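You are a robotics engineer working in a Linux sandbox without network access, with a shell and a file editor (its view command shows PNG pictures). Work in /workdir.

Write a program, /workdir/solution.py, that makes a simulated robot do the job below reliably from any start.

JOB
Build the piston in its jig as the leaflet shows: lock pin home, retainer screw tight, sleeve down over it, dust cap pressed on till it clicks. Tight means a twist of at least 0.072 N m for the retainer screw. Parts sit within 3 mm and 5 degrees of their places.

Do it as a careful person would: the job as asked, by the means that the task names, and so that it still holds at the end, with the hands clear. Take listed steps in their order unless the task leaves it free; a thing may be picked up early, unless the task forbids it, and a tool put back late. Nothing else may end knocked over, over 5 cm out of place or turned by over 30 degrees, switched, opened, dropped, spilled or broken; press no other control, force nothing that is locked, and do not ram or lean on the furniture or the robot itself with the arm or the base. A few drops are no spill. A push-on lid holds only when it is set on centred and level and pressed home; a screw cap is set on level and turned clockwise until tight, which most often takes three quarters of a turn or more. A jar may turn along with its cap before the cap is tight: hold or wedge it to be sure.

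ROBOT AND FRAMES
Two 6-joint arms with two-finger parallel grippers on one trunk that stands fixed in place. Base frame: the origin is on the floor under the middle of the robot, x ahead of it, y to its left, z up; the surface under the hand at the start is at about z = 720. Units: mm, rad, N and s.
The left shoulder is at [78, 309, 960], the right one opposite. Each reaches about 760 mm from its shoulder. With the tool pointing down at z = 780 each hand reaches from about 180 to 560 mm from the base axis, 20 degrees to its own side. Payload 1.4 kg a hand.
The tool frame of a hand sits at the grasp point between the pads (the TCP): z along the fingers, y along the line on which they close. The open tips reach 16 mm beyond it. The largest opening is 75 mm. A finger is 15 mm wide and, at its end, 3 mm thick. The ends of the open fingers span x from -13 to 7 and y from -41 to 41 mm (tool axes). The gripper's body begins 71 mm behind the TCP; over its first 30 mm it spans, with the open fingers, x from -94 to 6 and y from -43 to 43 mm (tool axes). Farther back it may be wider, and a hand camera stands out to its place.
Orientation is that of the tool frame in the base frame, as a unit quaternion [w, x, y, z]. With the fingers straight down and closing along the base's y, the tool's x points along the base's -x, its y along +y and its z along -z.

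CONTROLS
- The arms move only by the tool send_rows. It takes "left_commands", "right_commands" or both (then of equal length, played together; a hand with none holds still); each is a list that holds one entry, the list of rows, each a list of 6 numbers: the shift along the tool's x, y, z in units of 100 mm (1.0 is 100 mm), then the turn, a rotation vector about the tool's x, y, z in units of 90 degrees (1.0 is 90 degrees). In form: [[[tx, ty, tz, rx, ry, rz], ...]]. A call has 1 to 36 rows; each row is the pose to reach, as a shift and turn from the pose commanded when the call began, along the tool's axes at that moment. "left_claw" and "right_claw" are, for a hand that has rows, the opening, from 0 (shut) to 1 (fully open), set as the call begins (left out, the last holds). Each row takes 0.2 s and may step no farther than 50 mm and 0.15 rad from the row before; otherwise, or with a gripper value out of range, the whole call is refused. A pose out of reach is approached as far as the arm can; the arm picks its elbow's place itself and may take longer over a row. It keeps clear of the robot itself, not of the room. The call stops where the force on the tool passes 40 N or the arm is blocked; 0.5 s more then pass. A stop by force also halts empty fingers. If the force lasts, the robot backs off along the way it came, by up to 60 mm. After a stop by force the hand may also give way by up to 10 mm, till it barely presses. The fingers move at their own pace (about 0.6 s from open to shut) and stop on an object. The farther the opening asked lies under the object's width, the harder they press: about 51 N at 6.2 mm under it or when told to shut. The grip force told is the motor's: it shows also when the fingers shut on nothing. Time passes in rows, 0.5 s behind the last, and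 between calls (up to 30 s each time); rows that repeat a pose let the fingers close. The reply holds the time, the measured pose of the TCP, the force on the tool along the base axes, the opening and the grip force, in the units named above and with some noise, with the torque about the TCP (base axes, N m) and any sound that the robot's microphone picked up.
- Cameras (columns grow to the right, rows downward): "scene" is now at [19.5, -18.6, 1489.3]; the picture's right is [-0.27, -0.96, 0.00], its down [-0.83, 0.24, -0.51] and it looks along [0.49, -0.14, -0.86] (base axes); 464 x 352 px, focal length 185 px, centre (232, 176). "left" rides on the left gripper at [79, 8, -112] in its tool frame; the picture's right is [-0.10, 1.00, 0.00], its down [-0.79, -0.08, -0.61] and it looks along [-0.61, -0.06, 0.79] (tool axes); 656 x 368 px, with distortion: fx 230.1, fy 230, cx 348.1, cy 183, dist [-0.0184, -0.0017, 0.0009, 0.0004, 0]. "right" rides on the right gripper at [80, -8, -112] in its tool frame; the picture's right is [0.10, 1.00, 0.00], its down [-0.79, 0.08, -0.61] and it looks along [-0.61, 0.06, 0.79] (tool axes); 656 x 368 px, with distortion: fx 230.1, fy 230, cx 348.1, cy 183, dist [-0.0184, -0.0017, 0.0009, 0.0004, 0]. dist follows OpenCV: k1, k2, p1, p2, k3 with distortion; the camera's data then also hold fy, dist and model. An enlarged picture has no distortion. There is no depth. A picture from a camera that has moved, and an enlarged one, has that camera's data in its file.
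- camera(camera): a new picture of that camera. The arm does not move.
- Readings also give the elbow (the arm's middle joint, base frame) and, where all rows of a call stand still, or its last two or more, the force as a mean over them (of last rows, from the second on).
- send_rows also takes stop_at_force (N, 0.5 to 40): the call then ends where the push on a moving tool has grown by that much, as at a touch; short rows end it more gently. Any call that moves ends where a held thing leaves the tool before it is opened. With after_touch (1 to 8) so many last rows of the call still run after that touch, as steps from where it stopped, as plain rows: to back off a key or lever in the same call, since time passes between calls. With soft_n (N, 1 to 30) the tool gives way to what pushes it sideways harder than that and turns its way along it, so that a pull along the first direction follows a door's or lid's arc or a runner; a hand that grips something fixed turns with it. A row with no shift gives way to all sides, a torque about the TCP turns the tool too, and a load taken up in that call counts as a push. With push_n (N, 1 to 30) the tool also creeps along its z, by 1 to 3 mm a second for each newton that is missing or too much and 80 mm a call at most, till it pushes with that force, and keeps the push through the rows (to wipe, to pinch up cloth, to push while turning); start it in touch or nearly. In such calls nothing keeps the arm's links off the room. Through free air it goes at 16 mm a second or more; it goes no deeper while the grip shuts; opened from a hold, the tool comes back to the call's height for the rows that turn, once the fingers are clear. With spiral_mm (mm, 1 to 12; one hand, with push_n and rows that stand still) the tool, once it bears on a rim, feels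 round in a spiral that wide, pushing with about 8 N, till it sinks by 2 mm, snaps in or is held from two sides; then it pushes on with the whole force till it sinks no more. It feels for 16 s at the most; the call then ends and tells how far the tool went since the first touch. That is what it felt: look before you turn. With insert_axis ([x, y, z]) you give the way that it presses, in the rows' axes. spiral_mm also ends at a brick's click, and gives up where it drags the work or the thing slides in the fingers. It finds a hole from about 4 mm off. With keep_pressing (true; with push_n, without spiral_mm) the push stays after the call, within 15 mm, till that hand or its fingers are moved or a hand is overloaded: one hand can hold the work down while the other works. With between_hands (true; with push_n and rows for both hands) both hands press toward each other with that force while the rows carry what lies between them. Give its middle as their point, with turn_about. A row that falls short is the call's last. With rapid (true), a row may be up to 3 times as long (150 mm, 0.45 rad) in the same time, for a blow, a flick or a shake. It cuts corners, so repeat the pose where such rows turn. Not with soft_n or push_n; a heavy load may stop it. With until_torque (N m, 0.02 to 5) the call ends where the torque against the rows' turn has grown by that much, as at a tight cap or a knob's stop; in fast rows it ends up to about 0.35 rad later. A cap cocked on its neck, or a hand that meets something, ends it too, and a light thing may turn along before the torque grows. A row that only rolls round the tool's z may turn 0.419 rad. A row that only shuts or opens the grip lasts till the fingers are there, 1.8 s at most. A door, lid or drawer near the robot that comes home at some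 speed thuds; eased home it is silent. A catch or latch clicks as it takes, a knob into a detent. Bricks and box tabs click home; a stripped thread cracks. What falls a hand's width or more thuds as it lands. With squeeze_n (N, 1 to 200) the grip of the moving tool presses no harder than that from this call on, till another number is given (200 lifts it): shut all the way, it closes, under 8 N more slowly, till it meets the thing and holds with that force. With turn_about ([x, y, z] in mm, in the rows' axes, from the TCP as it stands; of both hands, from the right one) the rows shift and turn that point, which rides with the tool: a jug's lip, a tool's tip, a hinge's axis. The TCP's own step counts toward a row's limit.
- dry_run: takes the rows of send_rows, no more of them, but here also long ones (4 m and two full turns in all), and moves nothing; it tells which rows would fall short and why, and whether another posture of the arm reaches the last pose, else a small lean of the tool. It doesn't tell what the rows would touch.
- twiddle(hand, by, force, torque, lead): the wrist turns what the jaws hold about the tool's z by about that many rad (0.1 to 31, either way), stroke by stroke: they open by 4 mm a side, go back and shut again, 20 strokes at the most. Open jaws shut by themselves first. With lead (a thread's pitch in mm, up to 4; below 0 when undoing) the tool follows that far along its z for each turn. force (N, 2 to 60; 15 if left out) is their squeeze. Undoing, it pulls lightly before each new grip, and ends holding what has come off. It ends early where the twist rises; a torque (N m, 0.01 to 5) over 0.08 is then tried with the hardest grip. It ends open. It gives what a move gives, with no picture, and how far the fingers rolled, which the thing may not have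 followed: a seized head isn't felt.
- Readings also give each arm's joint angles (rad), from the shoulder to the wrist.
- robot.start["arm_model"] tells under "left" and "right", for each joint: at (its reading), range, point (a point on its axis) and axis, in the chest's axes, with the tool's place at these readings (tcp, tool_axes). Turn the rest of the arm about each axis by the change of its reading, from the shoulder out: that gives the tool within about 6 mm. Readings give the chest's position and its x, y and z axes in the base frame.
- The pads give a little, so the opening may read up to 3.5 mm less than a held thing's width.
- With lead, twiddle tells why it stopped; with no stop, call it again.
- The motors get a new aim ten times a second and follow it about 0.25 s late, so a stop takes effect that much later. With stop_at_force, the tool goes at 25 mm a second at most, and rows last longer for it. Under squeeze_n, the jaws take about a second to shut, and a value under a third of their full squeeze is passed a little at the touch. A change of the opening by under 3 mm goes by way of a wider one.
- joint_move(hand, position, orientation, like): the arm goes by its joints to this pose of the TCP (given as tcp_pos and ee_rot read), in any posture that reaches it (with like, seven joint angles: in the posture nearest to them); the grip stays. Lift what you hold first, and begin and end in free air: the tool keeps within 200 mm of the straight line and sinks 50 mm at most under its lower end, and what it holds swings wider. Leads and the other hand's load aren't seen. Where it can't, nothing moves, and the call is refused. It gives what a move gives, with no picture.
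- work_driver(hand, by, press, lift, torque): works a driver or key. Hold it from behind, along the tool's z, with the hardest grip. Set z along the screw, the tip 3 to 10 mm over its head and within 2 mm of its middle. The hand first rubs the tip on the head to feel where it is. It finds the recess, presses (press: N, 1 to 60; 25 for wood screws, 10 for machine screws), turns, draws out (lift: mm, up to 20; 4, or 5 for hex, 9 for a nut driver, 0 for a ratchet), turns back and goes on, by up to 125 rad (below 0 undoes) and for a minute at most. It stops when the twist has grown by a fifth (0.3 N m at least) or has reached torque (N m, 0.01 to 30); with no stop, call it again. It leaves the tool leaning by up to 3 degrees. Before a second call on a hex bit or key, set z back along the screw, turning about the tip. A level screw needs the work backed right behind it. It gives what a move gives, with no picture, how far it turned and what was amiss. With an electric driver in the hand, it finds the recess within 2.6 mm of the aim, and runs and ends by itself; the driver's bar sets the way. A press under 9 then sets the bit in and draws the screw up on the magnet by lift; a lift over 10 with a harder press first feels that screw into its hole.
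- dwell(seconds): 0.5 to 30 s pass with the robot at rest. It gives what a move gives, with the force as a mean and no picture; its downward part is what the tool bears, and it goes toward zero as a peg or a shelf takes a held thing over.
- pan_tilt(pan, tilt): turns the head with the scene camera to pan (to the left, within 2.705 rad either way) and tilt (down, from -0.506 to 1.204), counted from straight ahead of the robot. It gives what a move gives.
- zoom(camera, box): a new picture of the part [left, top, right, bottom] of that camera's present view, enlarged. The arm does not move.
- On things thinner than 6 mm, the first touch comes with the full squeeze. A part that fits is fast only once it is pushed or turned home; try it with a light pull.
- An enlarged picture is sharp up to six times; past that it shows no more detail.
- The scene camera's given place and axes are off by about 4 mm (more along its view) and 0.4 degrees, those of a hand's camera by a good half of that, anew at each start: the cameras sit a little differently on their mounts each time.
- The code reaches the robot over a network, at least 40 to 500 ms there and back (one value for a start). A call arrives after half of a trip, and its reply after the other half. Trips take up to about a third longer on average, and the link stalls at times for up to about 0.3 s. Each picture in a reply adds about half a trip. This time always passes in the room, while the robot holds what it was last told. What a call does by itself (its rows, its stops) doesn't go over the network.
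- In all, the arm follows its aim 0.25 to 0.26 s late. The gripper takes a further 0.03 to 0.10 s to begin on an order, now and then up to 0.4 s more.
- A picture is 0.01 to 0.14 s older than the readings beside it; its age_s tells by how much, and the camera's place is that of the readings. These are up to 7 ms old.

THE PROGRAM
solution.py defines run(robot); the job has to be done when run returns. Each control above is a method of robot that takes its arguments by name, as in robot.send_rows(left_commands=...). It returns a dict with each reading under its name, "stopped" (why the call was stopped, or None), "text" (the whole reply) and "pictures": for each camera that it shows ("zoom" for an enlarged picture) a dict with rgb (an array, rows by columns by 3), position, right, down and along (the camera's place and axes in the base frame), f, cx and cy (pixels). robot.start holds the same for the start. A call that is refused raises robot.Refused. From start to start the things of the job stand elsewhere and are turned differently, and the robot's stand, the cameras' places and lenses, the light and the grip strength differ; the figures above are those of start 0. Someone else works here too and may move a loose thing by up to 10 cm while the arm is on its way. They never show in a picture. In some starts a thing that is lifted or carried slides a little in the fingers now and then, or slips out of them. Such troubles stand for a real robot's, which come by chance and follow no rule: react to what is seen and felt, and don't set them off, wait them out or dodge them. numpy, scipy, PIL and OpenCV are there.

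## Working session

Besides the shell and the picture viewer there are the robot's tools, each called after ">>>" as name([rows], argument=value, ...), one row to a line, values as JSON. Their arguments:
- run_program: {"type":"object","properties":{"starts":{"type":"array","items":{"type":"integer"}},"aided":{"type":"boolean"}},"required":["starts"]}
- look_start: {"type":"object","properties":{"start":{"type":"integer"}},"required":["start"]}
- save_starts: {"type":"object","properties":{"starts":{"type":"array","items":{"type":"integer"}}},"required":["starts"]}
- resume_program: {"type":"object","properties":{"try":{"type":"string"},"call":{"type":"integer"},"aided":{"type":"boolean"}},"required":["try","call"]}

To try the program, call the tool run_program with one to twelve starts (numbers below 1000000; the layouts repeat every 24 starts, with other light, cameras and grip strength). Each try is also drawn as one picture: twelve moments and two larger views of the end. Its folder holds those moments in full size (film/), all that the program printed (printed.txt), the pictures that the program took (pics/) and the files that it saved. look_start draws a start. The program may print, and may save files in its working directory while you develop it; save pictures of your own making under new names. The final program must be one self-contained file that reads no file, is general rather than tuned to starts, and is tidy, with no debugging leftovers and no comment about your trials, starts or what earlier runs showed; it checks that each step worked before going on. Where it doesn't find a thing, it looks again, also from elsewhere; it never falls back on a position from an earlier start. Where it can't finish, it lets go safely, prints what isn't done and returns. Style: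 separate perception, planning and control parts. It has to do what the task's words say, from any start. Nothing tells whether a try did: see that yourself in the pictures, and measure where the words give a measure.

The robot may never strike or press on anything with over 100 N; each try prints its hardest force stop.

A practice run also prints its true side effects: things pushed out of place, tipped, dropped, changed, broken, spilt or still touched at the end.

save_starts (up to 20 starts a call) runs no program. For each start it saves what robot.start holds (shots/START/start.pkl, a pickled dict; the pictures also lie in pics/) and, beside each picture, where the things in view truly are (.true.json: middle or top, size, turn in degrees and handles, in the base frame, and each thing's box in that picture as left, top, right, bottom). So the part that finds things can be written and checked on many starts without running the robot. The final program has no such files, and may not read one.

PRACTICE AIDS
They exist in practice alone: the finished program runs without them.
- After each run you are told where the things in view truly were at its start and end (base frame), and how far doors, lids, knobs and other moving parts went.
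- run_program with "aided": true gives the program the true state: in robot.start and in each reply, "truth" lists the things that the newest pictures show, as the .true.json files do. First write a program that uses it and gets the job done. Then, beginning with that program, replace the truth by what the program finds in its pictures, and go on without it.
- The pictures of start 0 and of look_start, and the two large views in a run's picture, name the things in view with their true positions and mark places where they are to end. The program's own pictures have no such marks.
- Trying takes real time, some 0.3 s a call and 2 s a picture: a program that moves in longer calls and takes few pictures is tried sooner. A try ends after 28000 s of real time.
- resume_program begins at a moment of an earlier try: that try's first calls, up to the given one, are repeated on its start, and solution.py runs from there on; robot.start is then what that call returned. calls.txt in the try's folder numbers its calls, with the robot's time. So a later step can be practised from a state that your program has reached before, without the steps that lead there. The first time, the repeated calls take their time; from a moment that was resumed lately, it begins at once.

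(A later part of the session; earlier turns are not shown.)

```bash
cd /workdir; cat src/00_head.py src/10_geometry.py src/20_shapes.py src/21_things.py
```

```text
"""Builds the sleeved piston in its jig, in the order of the leaflet.

The file has five parts: geometry, models, perception, planning and control; the job itself comes last.
Lengths are in mm and angles in rad. The world frame is the base frame, set true on the jig.
"""
import contextlib
import functools
import itertools

import cv2
import numpy as np
from scipy.sparse.csgraph import dijkstra
from scipy.spatial import ConvexHull
from scipy.spatial.transform import Rotation


class Trouble(Exception):
    """A step did not work and may be tried again."""


class Stopped(Trouble):
    """The robot has cut a move short."""
# ======================================================================================================
# Geometry
# ======================================================================================================

X, Y, Z = np.eye(3)
CROSS = np.array([np.cross(np.eye(3), axis).ravel() for axis in (X, Y, Z)])
DEG = np.pi / 180
norm = np.linalg.norm


def unit(v):
    v = np.asarray(v, float)
    return v / np.maximum(norm(v, axis=-1, keepdims=True), 1e-12)


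def wrap(angle):
    return (angle + np.pi) % (2 * np.pi) - np.pi


def bearing(v):
    return np.arctan2(v[..., 1], v[..., 0])


def rotation(vector):
    vector = np.asarray(vector, float)
    angle = norm(vector, axis=-1)[..., None, None]
    K = (unit(vector) @ CROSS).reshape(vector.shape[:-1] + (3, 3))
    return np.eye(3) + np.sin(angle) * K + (1 - np.cos(angle)) * K @ K


def rotation_vector(R):
    return Rotation.from_matrix(R.reshape(-1, 3, 3)).as_rotvec().reshape(R.shape[:-1])


def frame(R=np.eye(3), p=(0, 0, 0)):
    """A pose, or a stack of poses, as 4 x 4 matrices."""
    R, p = np.asarray(R, float), np.asarray(p, float)
    T = np.zeros(np.broadcast_shapes(R.shape[:-2], p.shape[:-1]) + (4, 4))
    T[..., :3, :3], T[..., :3, 3], T[..., 3, 3] = R, p, 1
    return T


def shift(p):
    return frame(p=p)


def spin(axis, angle):
    return frame(rotation(np.multiply.outer(angle, axis)))


def swung(T, point, angle):
    """The pose turned about the upright through a point."""
    return shift(point) @ spin(Z, angle) @ shift(-point) @ T


def inv(T):
    R = np.swapaxes(T[..., :3, :3], -1, -2)
    return frame(R, -(R @ T[..., :3, 3:])[..., 0])


def place(T, points):
    """The points, given in the frame T, in the frame that T is given in."""
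    points = np.asarray(points, float)
    origin = T[..., :3, 3] if points.ndim == 1 else T[..., None, :3, 3]
    return points @ np.swapaxes(T[..., :3, :3], -1, -2) + origin


def twist(x):
    x = np.asarray(x, float)
    return frame(rotation(x[..., 3:]), x[..., :3])


def untwist(T):
    return np.concatenate([T[..., :3, 3], rotation_vector(T[..., :3, :3])], -1)


def adjoint(T):
    """Carries a small twist from the frame T into the frame that T is given in."""
    R = T[:3, :3]
    return np.block([[R, np.cross(T[:3, 3], R.T).T], [np.zeros((3, 3)), R]])


def turn_between(a, b):
    axis = np.cross(a, b)
    return rotation(unit(axis) * np.arctan2(norm(axis), np.dot(a, b)))


def angle_between(a, b):
    return np.arccos(np.clip(np.sum(unit(a) * unit(b), -1), -1, 1))


def between(A, B, count):
    """Poses on the straight way from A to B, both included."""
    t = np.linspace(0, 1, count + 1)[:, None]
    turn = rotation_vector(B[:3, :3] @ A[:3, :3].T)
    return frame(rotation(t * turn) @ A[:3, :3], A[:3, 3] + t * (B[:3, 3] - A[:3, 3]))


DOWN = spin(Y, np.pi)


def leaning(heading, tilt):
    """A tool with level jaws: straight down, then leaned by tilt toward heading, away from its camera."""
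    return spin(Z, heading) @ spin(Y, -np.asarray(tilt)) @ DOWN


def grid(*axes):
    """All combinations of the values, one array for each axis."""
    return [a.ravel() for a in np.meshgrid(*axes, indexing="ij")]
# ======================================================================================================
# Models
# ======================================================================================================

HERE = np.eye(4)
ALONG_X = spin(Y, np.pi / 2)


def ring(radius, z, count, arc=(0, 2 * np.pi)):
    a = arc[0] + (arc[1] - arc[0]) * (np.arange(count) + 0.5) / count
    return np.c_[radius * np.cos(a), radius * np.sin(a), np.full(count, z)]


def spaced(a, b, gap):
    count = max(2, round(norm(np.subtract(b, a)) / gap))
    return np.linspace(a, b, 2 * count + 1)[1::2]


class Hull:
    """A convex body that blocks the view."""

    def __init__(self, corners, shrink=0.35):
        self.corners = np.asarray(corners, float)
        planes = np.unique(ConvexHull(self.corners).equations.round(5), axis=0)
        self.normals, self.offsets = planes[:, :3], planes[:, 3] + shrink

    def hides(self, eye, points):
        a, b = self.normals @ eye + self.offsets, points @ self.normals.T + self.offsets
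        t = a / np.where(abs(a - b) < 1e-9, 1e-9, a - b)
        enters, leaves = np.where((a > 0) & (b <= 0), t, 0).max(1), np.where((a <= 0) & (b > 0), t, 1).min(1)
        return (enters < leaves) & ~((a > 0) & (b > 0)).any(1)


class Tube:
    """A thin wall round the z axis that blocks the view."""

    def __init__(self, radius, bottom, top):
        self.radius, self.bottom, self.top = radius, bottom, top

    def hides(self, eye, points):
        ways = eye - points
        a, b = (ways[:, :2] ** 2).sum(1) + 1e-9, (ways[:, :2] * points[:, :2]).sum(1)
        square = b ** 2 - a * ((points[:, :2] ** 2).sum(1) - self.radius ** 2)
        t = (np.outer([-1, 1], np.sqrt(abs(square))) - b) / a
        heights = points[:, 2] + t * ways[:, 2]
        return (square > 0) & ((t > 0) & (heights > self.bottom) & (heights < self.top)).any(0)


class Prism:
    """A box whose upright edges are rounded, up to a cylinder; it is what the hands keep clear of."""

    def __init__(self, pose, half, corner=0.0):
        self.pose, self.half, self.corner = pose, np.asarray(half, float), corner

    def moved(self, T):
        return Prism(T @ self.pose, self.half, self.corner)

    def distance(self, points):
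        out = abs((points - self.pose[:3, 3]) @ self.pose[:3, :3]) - self.half + [self.corner, self.corner, 0]
        side = norm(np.maximum(out[..., :2], 0), axis=-1) + np.minimum(out[..., :2].max(-1), 0) - self.corner
        return np.hypot(np.maximum(side, 0), np.maximum(out[..., 2], 0)) + np.minimum(np.maximum(side, out[..., 2]), 0)


class Shape:
    """The edges, coloured surfaces and solid bodies of a thing, in its own frame."""

    def __init__(self, gap=2.0):
        self.gap = gap
        self.edge_rows = np.zeros((0, 7))
        self.spots, self.spot_colours = np.zeros((0, 3)), []
        self.skin = np.zeros((0, 3))
        self.walls, self.hulls, self.tubes, self.prisms = [], [], [], []

    def edge(self, points, ways, weight):
        if weight:
            self.edge_rows = np.vstack([self.edge_rows, np.c_[points, ways, np.full(len(points), weight)]])

    def line(self, a, b, weight=1.0):
        points = spaced(a, b, self.gap)
        self.edge(points, np.tile(unit(np.subtract(b, a)), (len(points), 1)), weight)

    def circle(self, radius, z, weight=1.0, T=HERE, arc=(0, 2 * np.pi)):
        points = ring(radius, z, max(10, round(radius * (arc[1] - arc[0]) / self.gap)), arc)
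        self.edge(place(T, points), unit(np.cross(Z, points)) @ T[:3, :3].T, weight)

    def paint(self, colour, points):
        if colour:
            self.spots = np.vstack([self.spots, points])
            self.spot_colours += [colour] * len(points)

    def drum(self, radius, bottom, top, colour=None, rims=(1, 1), T=HERE, bore=0.0, opaque=True):
        self.circle(radius, bottom, rims[0], T)
        self.circle(radius, top, rims[1], T)
        self.walls.append((radius, spaced(bottom, top, self.gap), T))
        rims = np.vstack([ring(radius, bottom, 24), ring(radius, top, 24)])
        if opaque:
            self.hulls.append(Hull(place(T, rims)))
        self.prisms.append(Prism(T @ shift((bottom + top) / 2 * Z), [radius, radius, (top - bottom) / 2], radius))
        count = max(6, round(radius / self.gap))
        side = np.vstack([ring(radius, z, count) for z in spaced(bottom, top, 5 * self.gap)])
        ends = [ring(r, z, count) for r in spaced(bore, radius, 5 * self.gap) for z in (bottom, top)]
        self.paint(colour, place(T, np.vstack([side] + ends * opaque)))
        self.skin = np.vstack([self.skin, place(T, np.vstack([rims[::2], side[::2]]))])

    def block(self, low, high, colour=None, corner=0.0, weights=(1, 1, 1)):
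        """weights: of the lower, the upright and the upper edges."""
        low, high = np.array(low, float), np.array(high, float)
        corners = np.array(list(itertools.product(*zip(low, high))))
        for a, b in itertools.combinations(corners, 2):
            if np.count_nonzero(a - b) == 1:
                trim = unit(b - a) * max(corner, 1) * (a[2] == b[2])
                self.line(a + trim, b - trim, weights[1 if a[2] != b[2] else 0 if a[2] == low[2] else 2])
        self.hulls.append(Hull(corners))
        self.prisms.append(Prism(shift((low + high) / 2), (high - low) / 2, corner))
        steps = np.array(list(itertools.product([0, 0.2, 0.5, 0.8, 1], repeat=3)))
        self.paint(colour, low + steps[(steps % 1 == 0).sum(1) == 1] * (high - low))
        self.skin = np.vstack([self.skin, low + steps[(steps % 1 == 0).sum(1) > 1] * (high - low)])

    def edges(self, eye):
        """Rows of point, direction and weight, with the outlines of the round bodies as seen from eye."""
        rows = [self.edge_rows]
        for radius, heights, T in self.walls:
            local = (eye - T[:3, 3]) @ T[:3, :3]
            away = max(np.hypot(local[0], local[1]), 1e-6)
            for a in bearing(local) + np.array([-1, 1]) * np.arccos(min(1, radius / away)):
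                points = place(T, [radius * np.cos(a), radius * np.sin(a), 0]) + heights[:, None] * T[:3, 2]
                rows.append(np.c_[points, np.tile(np.r_[T[:3, 2], away > 1.05 * radius], (len(points), 1))])
        return np.vstack(rows)

    def hides(self, eye, points):
        hidden = np.zeros(len(points), bool)
        for body in self.hulls + self.tubes:
            hidden |= body.hides(eye, points)
        return hidden
TABLE = 720.0
PEDESTALS = {"seal": -25.0, "retainer": 55.0}


def jig_shape():
    """From the foot of the post; the pin's hole faces -x and the slot runs along y."""
    s = Shape(3.0)
    s.block([-62.5, -65.5, 0], [50.6, 65.5, 10.1], "orange", 6, (0.3, 0, 1))
    s.block([-30.84, -34.96, 10.1], [30.84, 34.96, 57.7], "blue")
    for x in (-59.8, -48):
        s.line([x, -33, 10.1], [x, 33, 10.1])
    for y in (-33, 33):
        s.line([-59.8, y, 10.1], [-48, y, 10.1])
    for radius in (9.17, 5.36):
        s.circle(radius, -30.84, 1.5, shift(33.5 * Z) @ ALONG_X)
    s.drum(23.75, 57.7, 80, rims=(0, 0))
    for middle, z in itertools.product((0, np.pi), (57.7, 80)):
        s.circle(23.75, z, arc=(middle - 1.15, middle + 1.15))
    for x in (-7.74, 7.74):
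        s.line([x, -19, 80], [x, 19, 80])
    return s


def rod_shape(disc=23.55, thick=7.0, boss=8.4, top=11.9, drop=46.4, eye=19.6, half=6.1, race=13.2, hub=8.2,
              bore=6.0, wide=9.9, narrow=5.7, bend=8.0, web=4.1, tap=2.9):
    """From the underside of the disc, z toward the boss, x along the eye's bore."""
    s = Shape()
    s.drum(disc, 0, thick, "metal", bore=8)
    s.drum(boss, thick, top, rims=(0.5, 1))
    s.circle(tap, top)
    E = shift(-drop * Z) @ ALONG_X
    s.drum(eye, -half, half, "metal", T=E, bore=6)
    for x in (-half, half):
        for radius, weight in ((race, 1), (hub, 1), (bore, 0.5)):
            s.circle(radius, x, weight, E)
    side = [(wide, 0), (wide, -bend), (narrow, 18.5 - drop)]
    for x, y in itertools.product((-web, web), (-1, 1)):
        for (y0, z0), (y1, z1) in zip(side, side[1:]):
            s.line([x, y * y0, z0], [x, y * y1, z1])
    s.hulls.append(Hull([[x, y * w, z] for x in (-web, web) for y in (-1, 1) for w, z in side]))
    s.prisms.append(Prism(shift(-14 * Z), [web, wide, 14]))
    return s


def pin_shape(shaft=5.15, length=57.0, point=4.15, knob=11.25, back=23.3, chamfer=1.5, face=10.0):
    """From the knob's shoulder, z toward the point."""
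    s = Shape(1.6)
    s.drum(shaft, 0, length - 1.2, "metal", rims=(0.5, 0))
    s.circle(point, length)
    s.drum(knob, chamfer - back, -chamfer, "red", rims=(0.6, 0.6))
    s.circle(face, -back)
    s.circle(face, 0)
    return s


def seal_shape(outer=24.3, inner=22.5, height=6.9, hole=10.5, floor=2.35, foot=24.0, lip=6.9, hole_under=10.5):
    s = Shape()
    s.drum(outer, 0, height, "brown", rims=(0, 1), opaque=False)
    s.circle(foot, 0)
    s.circle(hole_under, 0)
    s.circle(inner, lip)
    s.circle(hole, floor)
    s.hulls.append(Hull(np.vstack([ring(foot, 0, 24), ring(foot, floor, 24)])))
    s.tubes.append(Tube((outer + inner) / 2, 0.4, height - 0.4))
    s.paint("brown", np.vstack([ring(r, z, 16) for r in (13, 19) for z in (0, floor)]))
    return s


def retainer_shape(radius=22.1, low=0.65, high=7.25, top=7.8, groove=12.95, hole=3.75, recess=11.4):
    s = Shape()
    s.drum(radius, low, high, "grey", bore=5)
    s.circle(groove, top, 0.7)
    s.circle(hole, top, 2)
    s.circle(recess, -0.3, 1.5)
    return s


def screw_shape(shank=2.42, length=11.4, head=4.4, rim=3.0, crown=3.64, top=3.95, recess=2.8):
    """From the underside of the head, z toward the recess."""
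    s = Shape(0.7)
    s.drum(shank, -length, 0, "metal", rims=(1, 0))
    s.drum(head, 0, rim, "metal")
    s.circle(crown, top, 0.5)
    s.circle(recess, top, 0.5)
    return s


def sleeve_shape(body=27.8, flange=29.6, height=52.2, under=48.7, mouth=27.1):
    s = Shape(2.5)
    s.drum(body, 0, under, "dark", rims=(1, 0), bore=25)
    s.drum(flange, under, height, rims=(0.5, 1))
    s.circle(mouth, height)
    return s


def cap_shape(brim=29.9, under=4.8, upper=6.4, knob=10.9, shoulder=17.2, crown=9.35, top=19.0, plug=24.5, face=23.3, bevel=1.2, base=0.0):
    s = Shape()
    s.drum(plug, bevel, under, rims=(0.6, 0))
    s.circle(face, base, 0.6)
    s.paint("red", ring(15, 0, 12))
    s.skin = np.vstack([s.skin, ring(face, 0, 12)])
    s.drum(brim, under, upper, "red", bore=10)
    s.drum(knob, upper, shoulder, "red", rims=(0.5, 0.7))
    s.circle(crown, top, 0.5)
    return s


def board_shape(long=95.0, wide=45.0, thick=12.0):
    s = Shape(5.0)
    s.block([-long, -wide, 0], [long, wide, thick], "white", 6, (0.3, 0, 1))
    s.prisms += [Prism(shift([x, 0, 16]), [17, 17, 5], 17) for x in PEDESTALS.values()]
    return s


def stand_shape(deep=35.0, wide=52.5, height=70.0):
    """The block that holds the driver."""
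    s = Shape(4.0)
    s.block([-deep, -wide, 0], [deep, wide, height], "dark", weights=(1, 0.6, 1))
    return s


def fork_shape(half=36.0, thick=5.5, post=17.2, height=75.0):
    s = Shape(4.0)
    s.block([-half, -half, 0], [half, half, thick], "dark", 2, (1, 0, 0.6))
    s.drum(post, thick, height, "dark", rims=(0.3, 0.6))
    return s


def rest_shape(long=41.0, wide=22.0, thick=3.0):
    s = Shape(4.0)
    s.block([-long, -wide, 0], [long, wide, thick], "dark", 2, (1, 0, 0.6))
    s.prisms.append(Prism(shift(8 * Z), [long - 5, 14, 8]))
    return s


def driver_shape(deep=21.0, wide=21.0, low=99.5, top=208.0, fillet=7.3, panel=12.6, panel_low=114.3, panel_top=177.6,
                 nose=14.1, chin=82.1, neck=74.0, collar=6.8, bit=3.2, taper=6.0):
    """From the point of the bit, z up the body; the way bar runs along x."""
    s = Shape(2.5)
    inner = np.array(list(itertools.product((fillet - deep, deep - fillet), (fillet - wide, wide - fillet),
                                            (low + fillet, top - fillet))))
    ball = unit(list(itertools.product((0, 0.45, 1), repeat=3))[1:]) * fillet
    s.hulls.append(Hull(np.vstack([c + ball * np.sign(c - inner.mean(0)) for c in inner]), 0.1))
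    for a, b in itertools.combinations(inner, 2):
        if np.count_nonzero(a - b) == 1:
            s.walls.append((fillet, spaced(0, norm(b - a), s.gap), frame(turn_between(Z, unit(b - a)), a)))
    s.prisms += [Prism(shift((low + top) / 2 * Z), [deep, wide, (top - low) / 2], fillet),
                 Prism(shift(90 * Z), [27, 4, 5])]
    s.paint("yellow", [[x * deep, y, z] for x in (-1, 1) for y in (-12, 0, 12) for z in spaced(low, top, 15)])
    s.paint("yellow", [[x, y * wide, z] for x in (-15, 15) for y in (-1, 1) for z in spaced(low, top, 15)])
    s.skin = np.array([[x * deep, y * wide, z] for x in (-1, 1) for y in (-1, 1) for z in np.linspace(low, top, 6)])
    for y in (-wide, wide):
        corners = [[-panel, y, panel_low], [panel, y, panel_low], [panel, y, panel_top], [-panel, y, panel_top]]
        for a, b in zip(corners, np.roll(corners, 1, 0)):
            s.line(a, b, 1.5)
    s.drum(nose, chin, low, rims=(0.3, 0))
    s.hulls.append(Hull(np.vstack([ring(nose, chin, 16), ring(collar, neck, 16)])))
    s.circle(collar, neck, 0.5)
    s.drum(bit, taper, neck, rims=(0, 0))
    s.skin = np.vstack([s.skin, [0, 0, 0]])
    return s


@functools.lru_cache(None)
def hand_shape(opening):
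    """The fingers and the gripper's body in the tool's frame; the fingers' straight side faces the hand's camera."""
    s = Shape(1.5)
    front, back, tip, knee = 6.6, -5.8, 16.0, -10.7
    for side in (-1, 1):
        def at(x, out, z):
            return [x, side * (opening / 2 + out), z]

        s.line(at(front, 0.3, tip), at(front, 2.3, tip), 3)
        s.line(at(front - 1.5, 0, tip), at(back + 1, 0, tip), 2)
        s.line(at(back - 2, 0, tip - 2), at(-45, 1, -33))
        s.line(at(front, 2.8, tip - 1), at(front, 7.5, knee))
        s.line(at(front, 7.5, knee), at(front, 19.9, -40))
        end = ((front, tip, 2.6), (back, tip, 2.6), (-28, knee, 3), (front, knee, 7.5))
        root = ((front, knee, 7.5), (-28, knee, 3), (-80, -62, 12), (front, -40, 19.9), (front, -71, 27))
        s.hulls.append(Hull([at(x, out, z) for x, z, wide in end for out in (0, wide)]))
        s.hulls.append(Hull([at(x, out, z) for x, z, wide in root for out in (1, wide)]))
    s.hulls.append(Hull(list(itertools.product((-94, 6), (-43, 43), (-71, -101)))))
    s.skin = s.edge_rows[:, :3]
    return s
```

```bash
cd /workdir; cat src/22_kinematics.py src/23_parts.py src/24_arm_model.py
```

```text
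class Kinematics:
    """One arm as its motors know it. Angles count from the posture with the upper arm up and the tool down."""

    JOINTS = [0, 1, 3, 4, 5, 6]
    REST = np.array([0, 0, 1, 1, 1, 0]) * np.pi / 2
    AXES = np.array([Z, Y, Y, Y, X, Z])

    def __init__(self, model, chest):
        at, span, points, axes = (np.array(model[k])[self.JOINTS] for k in ("at", "range", "point", "axis"))
        T = chest
        for i in range(6):
            axis, point = unit(axes[i]), points[i].copy()
            axes[i], points[i] = T[:3, :3] @ axis, place(T, point)
            T = T @ shift(point) @ spin(axis, self.REST[i] - at[i]) @ shift(-point)
        self.sign = np.sign(np.sum(axes * self.AXES, 1))
        self.low, self.high = np.sort(self.sign[:, None] * (span - self.REST[:, None]), 1).T
        wrist = np.array([points[5, 0], 0, points[4, 2]])
        self.base = points[0] * [1, 1, 0]
        self.links = np.diff([self.base, *points[1:4], wrist], axis=0) * [1, 0, 1]
        self.reach = (place(T, model["tcp"]) - wrist) * [-1, 0, -1]

    def from_readings(self, joints):
        return self.sign * (np.array(joints)[self.JOINTS] - self.REST)

    def to_readings(self, q):
        return np.insert(self.sign * q + self.REST, 2, 0).tolist()

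    def chain(self, q):
        """The tool's pose, and each joint's axis and a point on it; q may be a stack of postures."""
        q = np.asarray(q, float)
        R, p = np.eye(3), self.base + np.zeros(q.shape[:-1] + (3,))
        axes, points = [], []
        for i in range(6):
            R = R @ rotation(q[..., i, None] * self.AXES[i])
            axes.append(R @ self.AXES[i])
            points.append(p)
            if i < 4:
                p = p + R @ self.links[i]
        R = R @ DOWN[:3, :3]
        return frame(R, p + R @ self.reach), np.stack(axes, -2), np.stack(points, -2)

    def pose(self, q):
        return self.chain(q)[0]

    def jacobian(self, q, point=(0, 0, 0)):
        """Shift of a point of the tool and turn of the tool (rows) for a turn of each joint (columns)."""
        T, axes, points = self.chain(q)
        return np.vstack([np.cross(axes, place(T, point) - points).T, axes.T])

    def solve(self, T):
        """The posture for a pose or for a stack of poses; NaN where the arm is too short."""
        R = T[..., :3, :3]
        wrist = T[..., :3, 3] - R @ self.reach - self.base
        swing = bearing(wrist)
        R = rotation(-swing[..., None] * Z) @ R @ DOWN[:3, :3]
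        pitch = np.arctan2(R[..., 0, 2], R[..., 2, 2])
        yaw, roll = -np.arcsin(np.clip(R[..., 1, 2], -1, 1)), np.arctan2(R[..., 1, 0], R[..., 1, 1])
        shoulder, upper, fore, neck = self.links[:, 2] + 1j * self.links[:, 0]
        span = wrist[..., 2] + 1j * norm(wrist[..., :2], axis=-1) - shoulder - neck * np.exp(1j * pitch)
        cosine = (abs(span) ** 2 - abs(upper) ** 2 - abs(fore) ** 2) / (2 * abs(upper * fore))
        elbow = np.arccos(np.where(abs(cosine) < 1, cosine, np.nan)) - np.angle(fore / upper)
        with np.errstate(invalid="ignore"):
            lift = np.angle(span / (upper + fore * np.exp(1j * elbow)))
        return np.stack([swing, lift, elbow, wrap(pitch - lift - elbow), yaw, roll], -1)

    def slack(self, q):
        """How far a posture keeps from the joints' ends, from a stretched elbow and from a locked wrist."""
        low = np.maximum(self.low, [-2.2, -9, -1.2, -9, -1.35, -9])
        high = np.minimum(self.high, [2.2, 9, 9, 9, 1.35, 9])
        return np.nan_to_num(np.minimum(q - low, high - q).min(-1), nan=-1)

    def nearest(self, q, T, weights=(12, 12, 12, 1200, 1200, 1200), trust=1500):
        """Joint angles refined by a reading of the tool's pose, which is finer than their own."""
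        A, weights = self.pose(q), np.array(weights)
        miss = np.r_[T[:3, 3] - A[:3, 3], rotation_vector(T[:3, :3] @ A[:3, :3].T)] * weights
        J = self.jacobian(q) * weights[:, None]
        return q + np.linalg.solve(J.T @ J + np.eye(6) * trust ** 2, J.T @ miss)
PLATES = 11.5


class Kind:
    """What is known beforehand of a thing: its shape, its telling colour and the ways it can lie.

    It is laid out in one of its rests, and a fall may leave it in one of its upsets. A flat thing that has come to lie
    upside down tips upright when it is let go in the pose toppling.
    """

    def __init__(self, shape, colour, rests=(HERE,), upsets=(), turns=1, least=0.3, flat=False):
        self.shape, self.colour, self.rests, self.upsets, self.turns, self.least = shape, colour, rests, upsets, turns, least
        self.middle = (shape.skin.min(0) + shape.skin.max(0)) / 2
        self.radius = norm(shape.skin - self.middle, axis=1).max()
        on_table = [rest for rest in [*rests, *upsets] if self.lowest(rest) < 2]
        self.stable = on_table[:2 + len(upsets)]
        self.fallen = [*rests, *upsets, *(shift(PLATES * Z) @ rest for rest in on_table)]
        self.toppling = [shift(51.5 * Z) @ spin(Y, 74 * DEG) @ shift(-self.middle)] * flat

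    def lowest(self, T):
        return place(T, self.shape.skin)[..., 2].min(-1)

    def lying(self, rest, spot, headings):
        """Poses of the thing in that rest, with its middle over the spot."""
        middle = place(rest, self.middle) * [1, 1, 0]
        return shift([spot[0], spot[1], TABLE]) @ spin(Z, np.asarray(headings, float)) @ shift(-middle) @ rest

    def headings(self, rest):
        """The headings that have to be tried to find it in that rest; turns is its symmetry, 0 for a round thing."""
        if abs(rest[2, 2]) < 0.99:
            return np.arange(24) * np.pi / 12
        return np.arange(-180, 180, 8 * self.turns) * DEG / self.turns if self.turns else np.zeros(1)


def on_side(height, rise, roll=0.0):
    return shift(height * Z) @ spin(Y, (90 - rise) * DEG) @ spin(Z, roll * DEG)


def upside_down(height):
    return shift(height * Z) @ DOWN


KINDS = {
    "jig": Kind(jig_shape(), "orange", least=0.4),
    "stand": Kind(stand_shape(), "dark", turns=2),
    "driver": Kind(driver_shape(), "yellow", [shift(18 * Z)], turns=2, least=0.2),
    "board": Kind(board_shape(), "white", turns=2),
    "fork": Kind(fork_shape(), "dark", turns=4),
    "rest": Kind(rest_shape(), "dark", turns=2),
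    "cap": Kind(cap_shape(), "red", upsets=[upside_down(19)], turns=0, flat=True),
    "sleeve": Kind(sleeve_shape(), "dark", upsets=[on_side(27.8, 2.1), upside_down(52.2)], turns=0, least=0.22),
    "seal": Kind(seal_shape(), "brown", [shift(22 * Z), HERE], [upside_down(6.9)], turns=0, flat=True),
    "retainer": Kind(retainer_shape(), "grey", [shift(21 * Z), HERE], [upside_down(7.8)], turns=0, flat=True),
    "pin": Kind(pin_shape(), "red", [on_side(11.2, -6)], turns=0, least=0.2),
    "rod": Kind(rod_shape(), "metal", [on_side(23.5, 4.5, 90), on_side(22.8, 15), on_side(23.2, 9, 45),
                                       on_side(23.2, 9, -45)], turns=2, least=0.2),
    "screw": Kind(screw_shape(), "metal", [shift(11.7 * Z)], [on_side(4.35, 10)], turns=0, least=0.15),
}


CORNERS = np.array([[-5.8, 0, 16], [6.6, 0, 16]])


def by_corner(low, tilts=range(-20, 51, 5), depth=6.2):
    """Grasps from above on an upright round thing, with the fingers' lowest corner at the height low."""
    tilts = np.array(tilts) * DEG
    aside = np.maximum(0.5, depth * (1 - abs(tilts) / (45 * DEG))) * np.where(tilts < 0, 1, -1)
    corner = CORNERS[(tilts >= 0).astype(int)]
    return shift(np.outer(aside, X) + low * Z) @ leaning(0, tilts) @ shift(-corner)


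def when_upset(name, height, low, headings=(0,)):
    """Grasps from above on a round thing that lies upset, over a height of its own axis and turned from that axis."""
    upset = KINDS[name].upsets[0]
    grasps = np.vstack([spin(Z, heading * DEG) @ by_corner(low, range(-35, 51, 5)) for heading in headings])
    return inv(upset) @ shift(place(upset, height * Z) * [1, 1, 0]) @ grasps


def by_pad(height, pad, tilts):
    """Grasps that put a point of the pads on the thing's axis at that height."""
    return shift(height * Z) @ leaning(0, np.array(tilts) * DEG) @ shift(-np.array(pad, float))


def by_ends(height, away):
    """Grasps with the jaws along the thing's axis and the fingertips so far away from it."""
    return shift(height * Z) @ spin(X, np.array([-90, 90]) * DEG) @ shift([-0.4, 0, -16 - away])


def by_tips(height, facing):
    """Poses of shut fingers whose foremost corner bears on the middle of a thing's end."""
    tilt, roll = grid(np.arange(0, 61, 10) * DEG, np.arange(0, 360, 30) * DEG)
    turned = spin(Y, tilt) @ spin(Z, roll)
    corners = np.array(list(itertools.product((-5.3, 6.1), (-2, 2), [16])))
    weights = np.exp(2 * place(turned, corners)[..., 2])
    return shift(height * Z) @ facing @ turned @ shift(-weights @ corners / weights.sum(1, keepdims=True))


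class Hold:
    """One way to hold a part: the tool's poses in the part's frame, turned about its axis; alike ones share a key.

    Across a slim place the jaws may come askew, since they turn the part straight as they shut. Where the fingers
    stand out beyond the part, they have to let go of it early.
    """

    def __init__(self, width, grasps, turns=range(0, 360, 10), round_part=True, seats=True, leeway=3.0, early=0.0):
        self.width, self.seats, self.leeway, self.early = width, seats, leeway, early
        self.slim = width < 15 and not seats
        index, turns = grid(np.arange(len(grasps)), np.array(turns))
        self.grasps = spin(Z, turns * DEG) @ grasps[index]
        self.alike = index * 360 + (0 if round_part else turns % 180)

    def least_alike(self, cost):
        """For each grasp, the least cost among the grasps that differ from it only by the part's symmetry."""
        least = np.empty_like(cost)
        for key in np.unique(self.alike):
            least[..., self.alike == key] = cost[..., self.alike == key].min(-1, keepdims=True)
        return least


class Part:
    """How a thing is held, and how it goes into its seat on the thing named on.

    tip is the point that goes in first, entry how far before the seat that happens, short how far before the seat
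    the fingers let go, tolerance how exactly the tip has to be aimed (mm, degrees), and force how hard it may be pushed.
    ledge is the height over the seat of what lies under the fingertips, back the place of the end that is pushed,
    and home how near to its seat the part has to come.
    """

    def __init__(self, name, holds, on, seat, tip, entry, short=0.0, tolerance=(0.55, 1.4), force=4.0, squeeze=200,
                 ledge=-99.0, back=None, home=1.2):
        self.name, self.holds, self.on, self.seat = name, holds, on, seat
        self.tip, self.entry, self.short, self.tolerance = tip * Z, entry, short, np.multiply(tolerance, [1, DEG])
        self.force, self.squeeze, self.ledge, self.home = force, squeeze, ledge, home
        self.slack = 1.5 + entry / 30
        self.inward = Z if tip > 0 else -Z
        self.shown = (back or 0.0) * Z
        self.push = back and Hold(0.0, by_tips(back, HERE if tip > 0 else DOWN), range(0, 360, 20))

    def before(self, seat, distance):
        return seat @ shift(-distance * self.inward)

    def let_go_at(self, grip):
        """How far before the seat the fingers have to let go, with the part held like that."""
        return max(self.short, self.ledge + 0.5 - place(inv(grip), CORNERS)[:, 2].min())


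ALL_ROUND = range(-180, 180, 10)
SIDEWAYS = [*range(-140, -44, 10), *range(49, 141, 7)]
ROD_HOLDS = [Hold(47.1, by_pad(3.5, (1, 0, 9), [*range(-130, -39, 10), *range(0, 137, 8)]), round_part=False),
             Hold(12.2, by_pad(-46.4, (0, 0, 4), ALL_ROUND), (90, 270), False, False),
             Hold(39.2, by_pad(-46.4, (0.5, 0, 11), ALL_ROUND), (0, 180), False, False),
             Hold(7.1, by_ends(3.55, 12), round_part=False, seats=False)]
PIN_HOLDS = [Hold(22.5, by_pad(-13.5, (0.5, 0, 10.5), SIDEWAYS)), Hold(23.3, by_ends(-11.65, 5.8), seats=False),
             Hold(10.3, by_pad(16, (0.5, 0, 11.5), SIDEWAYS), seats=False)]
SEAL_HOLDS = [Hold(48.6, by_corner(1.0), leeway=1.7), Hold(48.6, when_upset("seal", 0, 1.5), seats=False, leeway=1.7)]
RETAINER_HOLDS = [Hold(44.2, by_corner(3.7), leeway=1.3), Hold(44.2, when_upset("retainer", 0, 1.5), seats=False, leeway=1.7)]
SCREW_HOLDS = [Hold(8.8, by_corner(-4.0), leeway=1.6, early=1.0),
               Hold(8.8, when_upset("screw", 1.8, 1.0, (0, 180)), leeway=1.4, early=4.0),
               Hold(4.9, when_upset("screw", -6.8, 0.7, (0, 180)), seats=False, leeway=1.4),
               Hold(15.3, when_upset("screw", -3.7, 0.7, (90, 270)), seats=False, leeway=1.4)]
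SLEEVE_HOLDS = [Hold(59.2, by_corner(38.0)), Hold(56.6, when_upset("sleeve", 27, 18.0, (0, 180)), seats=False)]
CAP_HOLDS = [Hold(21.8, by_corner(9.0), leeway=2.0), Hold(59.8, when_upset("cap", 0, 7.0), seats=False)]
TURNING = by_corner(0.0, range(5, 56, 5), 5.0)
PARTS = {part.name: part for part in (
    Part("rod", ROD_HOLDS, "jig", shift(80 * Z), -66.0, 66.0, short=8.0, tolerance=(0.8, 0.9), force=8, ledge=2.0),
    Part("pin", PIN_HOLDS, "jig", shift([-30.84, 0, 33.5]) @ ALONG_X, 57.0, 57.0, short=22.0, tolerance=(0.65, 1.4),
         force=6, back=-23.3),
    Part("seal", SEAL_HOLDS, "rod", shift(7.0 * Z), 0.0, 4.9, squeeze=25),
    Part("retainer", RETAINER_HOLDS, "seal", shift(2.35 * Z), 0.0, 4.55, squeeze=25, ledge=4.55),
    Part("screw", SCREW_HOLDS, "retainer", shift(7.8 * Z), -11.4, 11.4, short=6.0, tolerance=(0.7, 2.0), squeeze=25,
         ledge=0.0),
    Part("sleeve", SLEEVE_HOLDS, "seal", shift(-29.3 * Z), 0.0, 36.4, tolerance=(0.55, 1.0), force=20),
    Part("cap", CAP_HOLDS, "sleeve", shift(47.4 * Z), 0.0, 4.8, short=1.0,
         tolerance=(0.65, 1.5), back=19.0, home=2.5),
)}


class Bench:
    """Where the things are believed to be."""

    def __init__(self):
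        self.poses = {}
        self.mounted = ["jig"]
        self.shapes = {name: kind.shape for name, kind in KINDS.items()}

    def add(self, name, shape, T):
        self.shapes[name], self.poses[name] = shape, T

    def middle(self, name):
        return place(self.poses[name], KINDS[name].middle)

    def seat(self, part):
        return (self.poses[part.on] if part.on in self.mounted else self.seat(PARTS[part.on])) @ part.seat

    def misfit(self, part):
        """How far a part lies before its seat, how far beside the seat's axis, and how much it leans."""
        if part.name not in self.poses:
            return np.full(3, np.inf)
        T = inv(self.seat(part)) @ self.poses[part.name]
        return np.array([-T[:3, 3] @ part.inward, norm(T[:2, 3]), angle_between(T[:3, 2], Z)])

    def has_entered(self, part):
        return (self.misfit(part) < [part.entry - 1, 4.5, 8 * DEG]).all()

    def is_home(self, part):
        return (abs(self.misfit(part)) < [part.home, 4.0, 4 * DEG]).all()

    def mount(self, part):
        """Notes that a part sits level in its seat."""
        seat = self.seat(part)
        T = inv(seat) @ self.poses[part.name]
        self.poses[part.name] = seat @ shift(T[:3, 3] * [1, 1, 0]) @ spin(Z, bearing(T[:3, 0]))
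        self.mounted.append(part.name)

    def shift_stack(self, way):
        for name in ("rod", "seal", "retainer", "screw"):
            self.poses[name] = shift(way) @ self.poses[name]

    def things(self, but=()):
        return [(self.shapes[name], T) for name, T in self.poses.items() if name not in but]

    def prisms(self, but=()):
        return [prism.moved(T) for shape, T in self.things(but) for prism in shape.prisms]

    def gap(self, name, T):
        """How far a thing at T is from touching the table or another thing; negative where it would be inside one."""
        points = place(T, np.vstack([self.shapes[name].skin, self.shapes[name].spots]))
        return min([points[:, 2].min() - TABLE] + [prism.distance(points).min() for prism in self.prisms([name])])

    def turn_board(self):
        """The board looks alike from both ends; what stands on its pedestals tells them apart."""
        for name, x in PEDESTALS.items():
            if name in self.poses and "board" in self.poses:
                if norm(place(inv(self.poses["board"]), self.poses[name][:3, 3]) - [-x, 0, 22]) < 8:
                    self.poses["board"] = self.poses["board"] @ spin(Z, np.pi)
NO_BALLS = np.zeros((0, 4))


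def hand_balls(opening):
    """Balls (x, y, z, radius) that cover a hand, in the tool's frame; the fingertips are covered closely."""
    balls = [[x, y, -88, 26] for x in (-76, -44, -12) for y in (-26, 26)]
    balls += [[-44, 0, z, 36] for z in (-115, -145)] + [[86, 0, -120, 26], [48, 0, -124, 16], [18, 0, -128, 16]]
    for side in (-1, 1):
        finger = [[x, 1.3, 14.7, 1.3] for x in (5.3, -0.5, -5.5)] + [[x, 1.9, 9, 1.9] for x in (4.7, -3, -10.5)]
        finger += [[x, 2.6, 2, 2.6] for x in (4, -6, -15)] + [[x, 3.5, -7, 3.5] for x in (3, -9, -21)]
        finger += [[x, 5.5, -18, 5.5] for x in (1, -14, -28)] + [[x, 8, -33, 8] for x in (-1, -19, -37)]
        finger += [[x, 14, -55, 14] for x in (-6, -29, -52)] + [[-73, 14, -60, 13]] + [[-87, y, -59, 9.5] for y in (7, 21)]
        balls += [[x, side * (opening / 2 + y), z, r] for x, y, z, r in finger]
    return np.array(balls, float)


class ArmModel:
    """Where an arm truly is for given readings. Its errors are learned from the hand's pictures of the jig."""

    SLACK = np.array([0.15, 0.08, 0, 0, 0.09, 0.09]) * DEG
    SAG = np.array([0, 0, 0, 1, 1, 1]) * 5.8e-3 * DEG
    SPREAD = np.r_[np.array([1, 1, 1.2, 2.5, 2.5, 2.5]) * DEG, [15] * 3, [DEG] * 3, [2] * 3, [0.5 * DEG] * 3]
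    SCATTER = np.array([0.06, 0.06, 0.06, 0.1, 0.1, 0.1]) * DEG
    WEIGHT_AT = np.array([-35.0, 0, -110])

    def __init__(self, kinematics, mount):
        self.kinematics, self.mount = kinematics, mount
        self.errors = np.zeros(18)
        self.trim = np.zeros(6)
        self.sights = []

    def chain(self, q, errors=None):
        """The true pose of the tool, and each joint's axis and a point on it."""
        errors = self.errors + np.r_[self.trim, np.zeros(12)] if errors is None else errors
        T, axes, points = self.kinematics.chain(q)
        lever = np.sum(axes * np.cross(Z, place(T, self.WEIGHT_AT)[..., None, :] - points), -1)
        T, axes, points = self.kinematics.chain(q + errors[:6] + self.SAG * lever)
        base = shift(400 * X + 800 * Z) @ twist(errors[6:12]) @ shift(-400 * X - 800 * Z)
        return base @ T @ twist(errors[12:]), axes, place(base, points)

    def tool(self, q):
        return self.chain(q)[0]

    def solve(self, T, rounds=3):
        """The posture that truly brings the tool to a pose, or to each of a stack of poses; NaN if out of reach."""
        q = self.kinematics.solve(T)
        guess = np.where(np.isnan(q), [0, 1, -1, -0.5, 0, 0], q)
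        for _ in range(rounds):
            q = self.kinematics.solve(T @ inv(self.tool(guess)) @ self.kinematics.pose(guess))
            guess = np.where(np.isnan(q), guess, q)
        return q

    def balls(self, q, opening, extra=NO_BALLS):
        """Centres and radii of the balls that cover the arm, its hand and what that holds."""
        T, axes, points = self.chain(q)
        shoulder, elbow, wrist, neck = (points[..., i, :] for i in (1, 2, 3, 4))
        bend = elbow + 60 * unit(np.cross(wrist - elbow, axes[..., 2, :]))
        arm = [(shoulder + t * (elbow - shoulder), 58) for t in (0.3, 0.65, 1)]
        arm += [(bend + t * (wrist - bend), r) for t, r in ((0.15, 60), (0.4, 45), (0.6, 42), (0.8, 42), (1, 45))]
        arm += [(neck, 45), (neck + 55 * axes[..., 4, :], 48)]
        hand = np.vstack([hand_balls(opening), extra])
        centres = np.concatenate([np.stack([c for c, _ in arm], -2), place(T, hand[:, :3])], -2)
        return centres, np.r_[[r for _, r in arm], hand[:, 3]]

    def motion(self, q, point):
        """Shift of a point of the room that rides with the tool, and the tool's turn, for a turn of each joint."""
        return self.kinematics.jacobian(q, place(inv(self.tool(q)), point))

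    def doubt(self, q, point, scale=1.0):
        """Covariance of that shift and turn, as the joints' play leaves it."""
        J = self.motion(q, point) * self.SCATTER
        return (J @ J.T + np.diag([0.15] * 3 + [0.0003] * 3) ** 2) * scale ** 2

    def learn(self, q, camera, jig, information):
        """Takes in a camera pose that was measured on the jig, with the information on the jig's apparent pose."""
        covariance = np.linalg.inv(information + 1e-4 * np.eye(6)) + self.doubt(q, jig[:3, 3])
        self.sights.append((q, inv(camera) @ jig, np.linalg.cholesky(np.linalg.inv(covariance)).T))
        postures, seen, roots = (np.array(column) for column in zip(*self.sights))

        def misses(errors):
            off = untwist(inv(jig) @ self.chain(postures, errors)[0] @ self.mount @ seen)
            return (roots @ off[..., None])[..., 0]

        weights = np.ones((len(postures), 1))
        for _ in range(5):
            miss = misses(self.errors)
            J = np.array([((misses(self.errors + 1e-3 * step) - miss) * weights).ravel() for step in np.diag(self.SPREAD)]).T * 1e3
            pull = J.T @ (miss * weights).ravel() + self.errors / self.SPREAD
            self.errors = self.errors - self.SPREAD * np.linalg.solve(J.T @ J + np.eye(18), pull)
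            weights = (1 + (misses(self.errors) ** 2).mean(1, keepdims=True) / 6) ** -0.5
        self.trim = np.zeros(6)
        return np.sqrt((misses(self.errors) ** 2).mean(1))

    def set_true(self, q, T):
        """Trims the joints' errors so that this posture gives that pose of the tool."""
        for _ in range(2):
            A = self.tool(q)
            miss = np.r_[T[:3, 3] - A[:3, 3], rotation_vector(T[:3, :3] @ A[:3, :3].T)]
            weights = np.repeat([10, 500], 3)
            J = self.kinematics.jacobian(q) * weights[:, None]
            self.trim = self.trim + np.linalg.solve(J.T @ J + 1e4 * np.eye(6), J.T @ (miss * weights))
```

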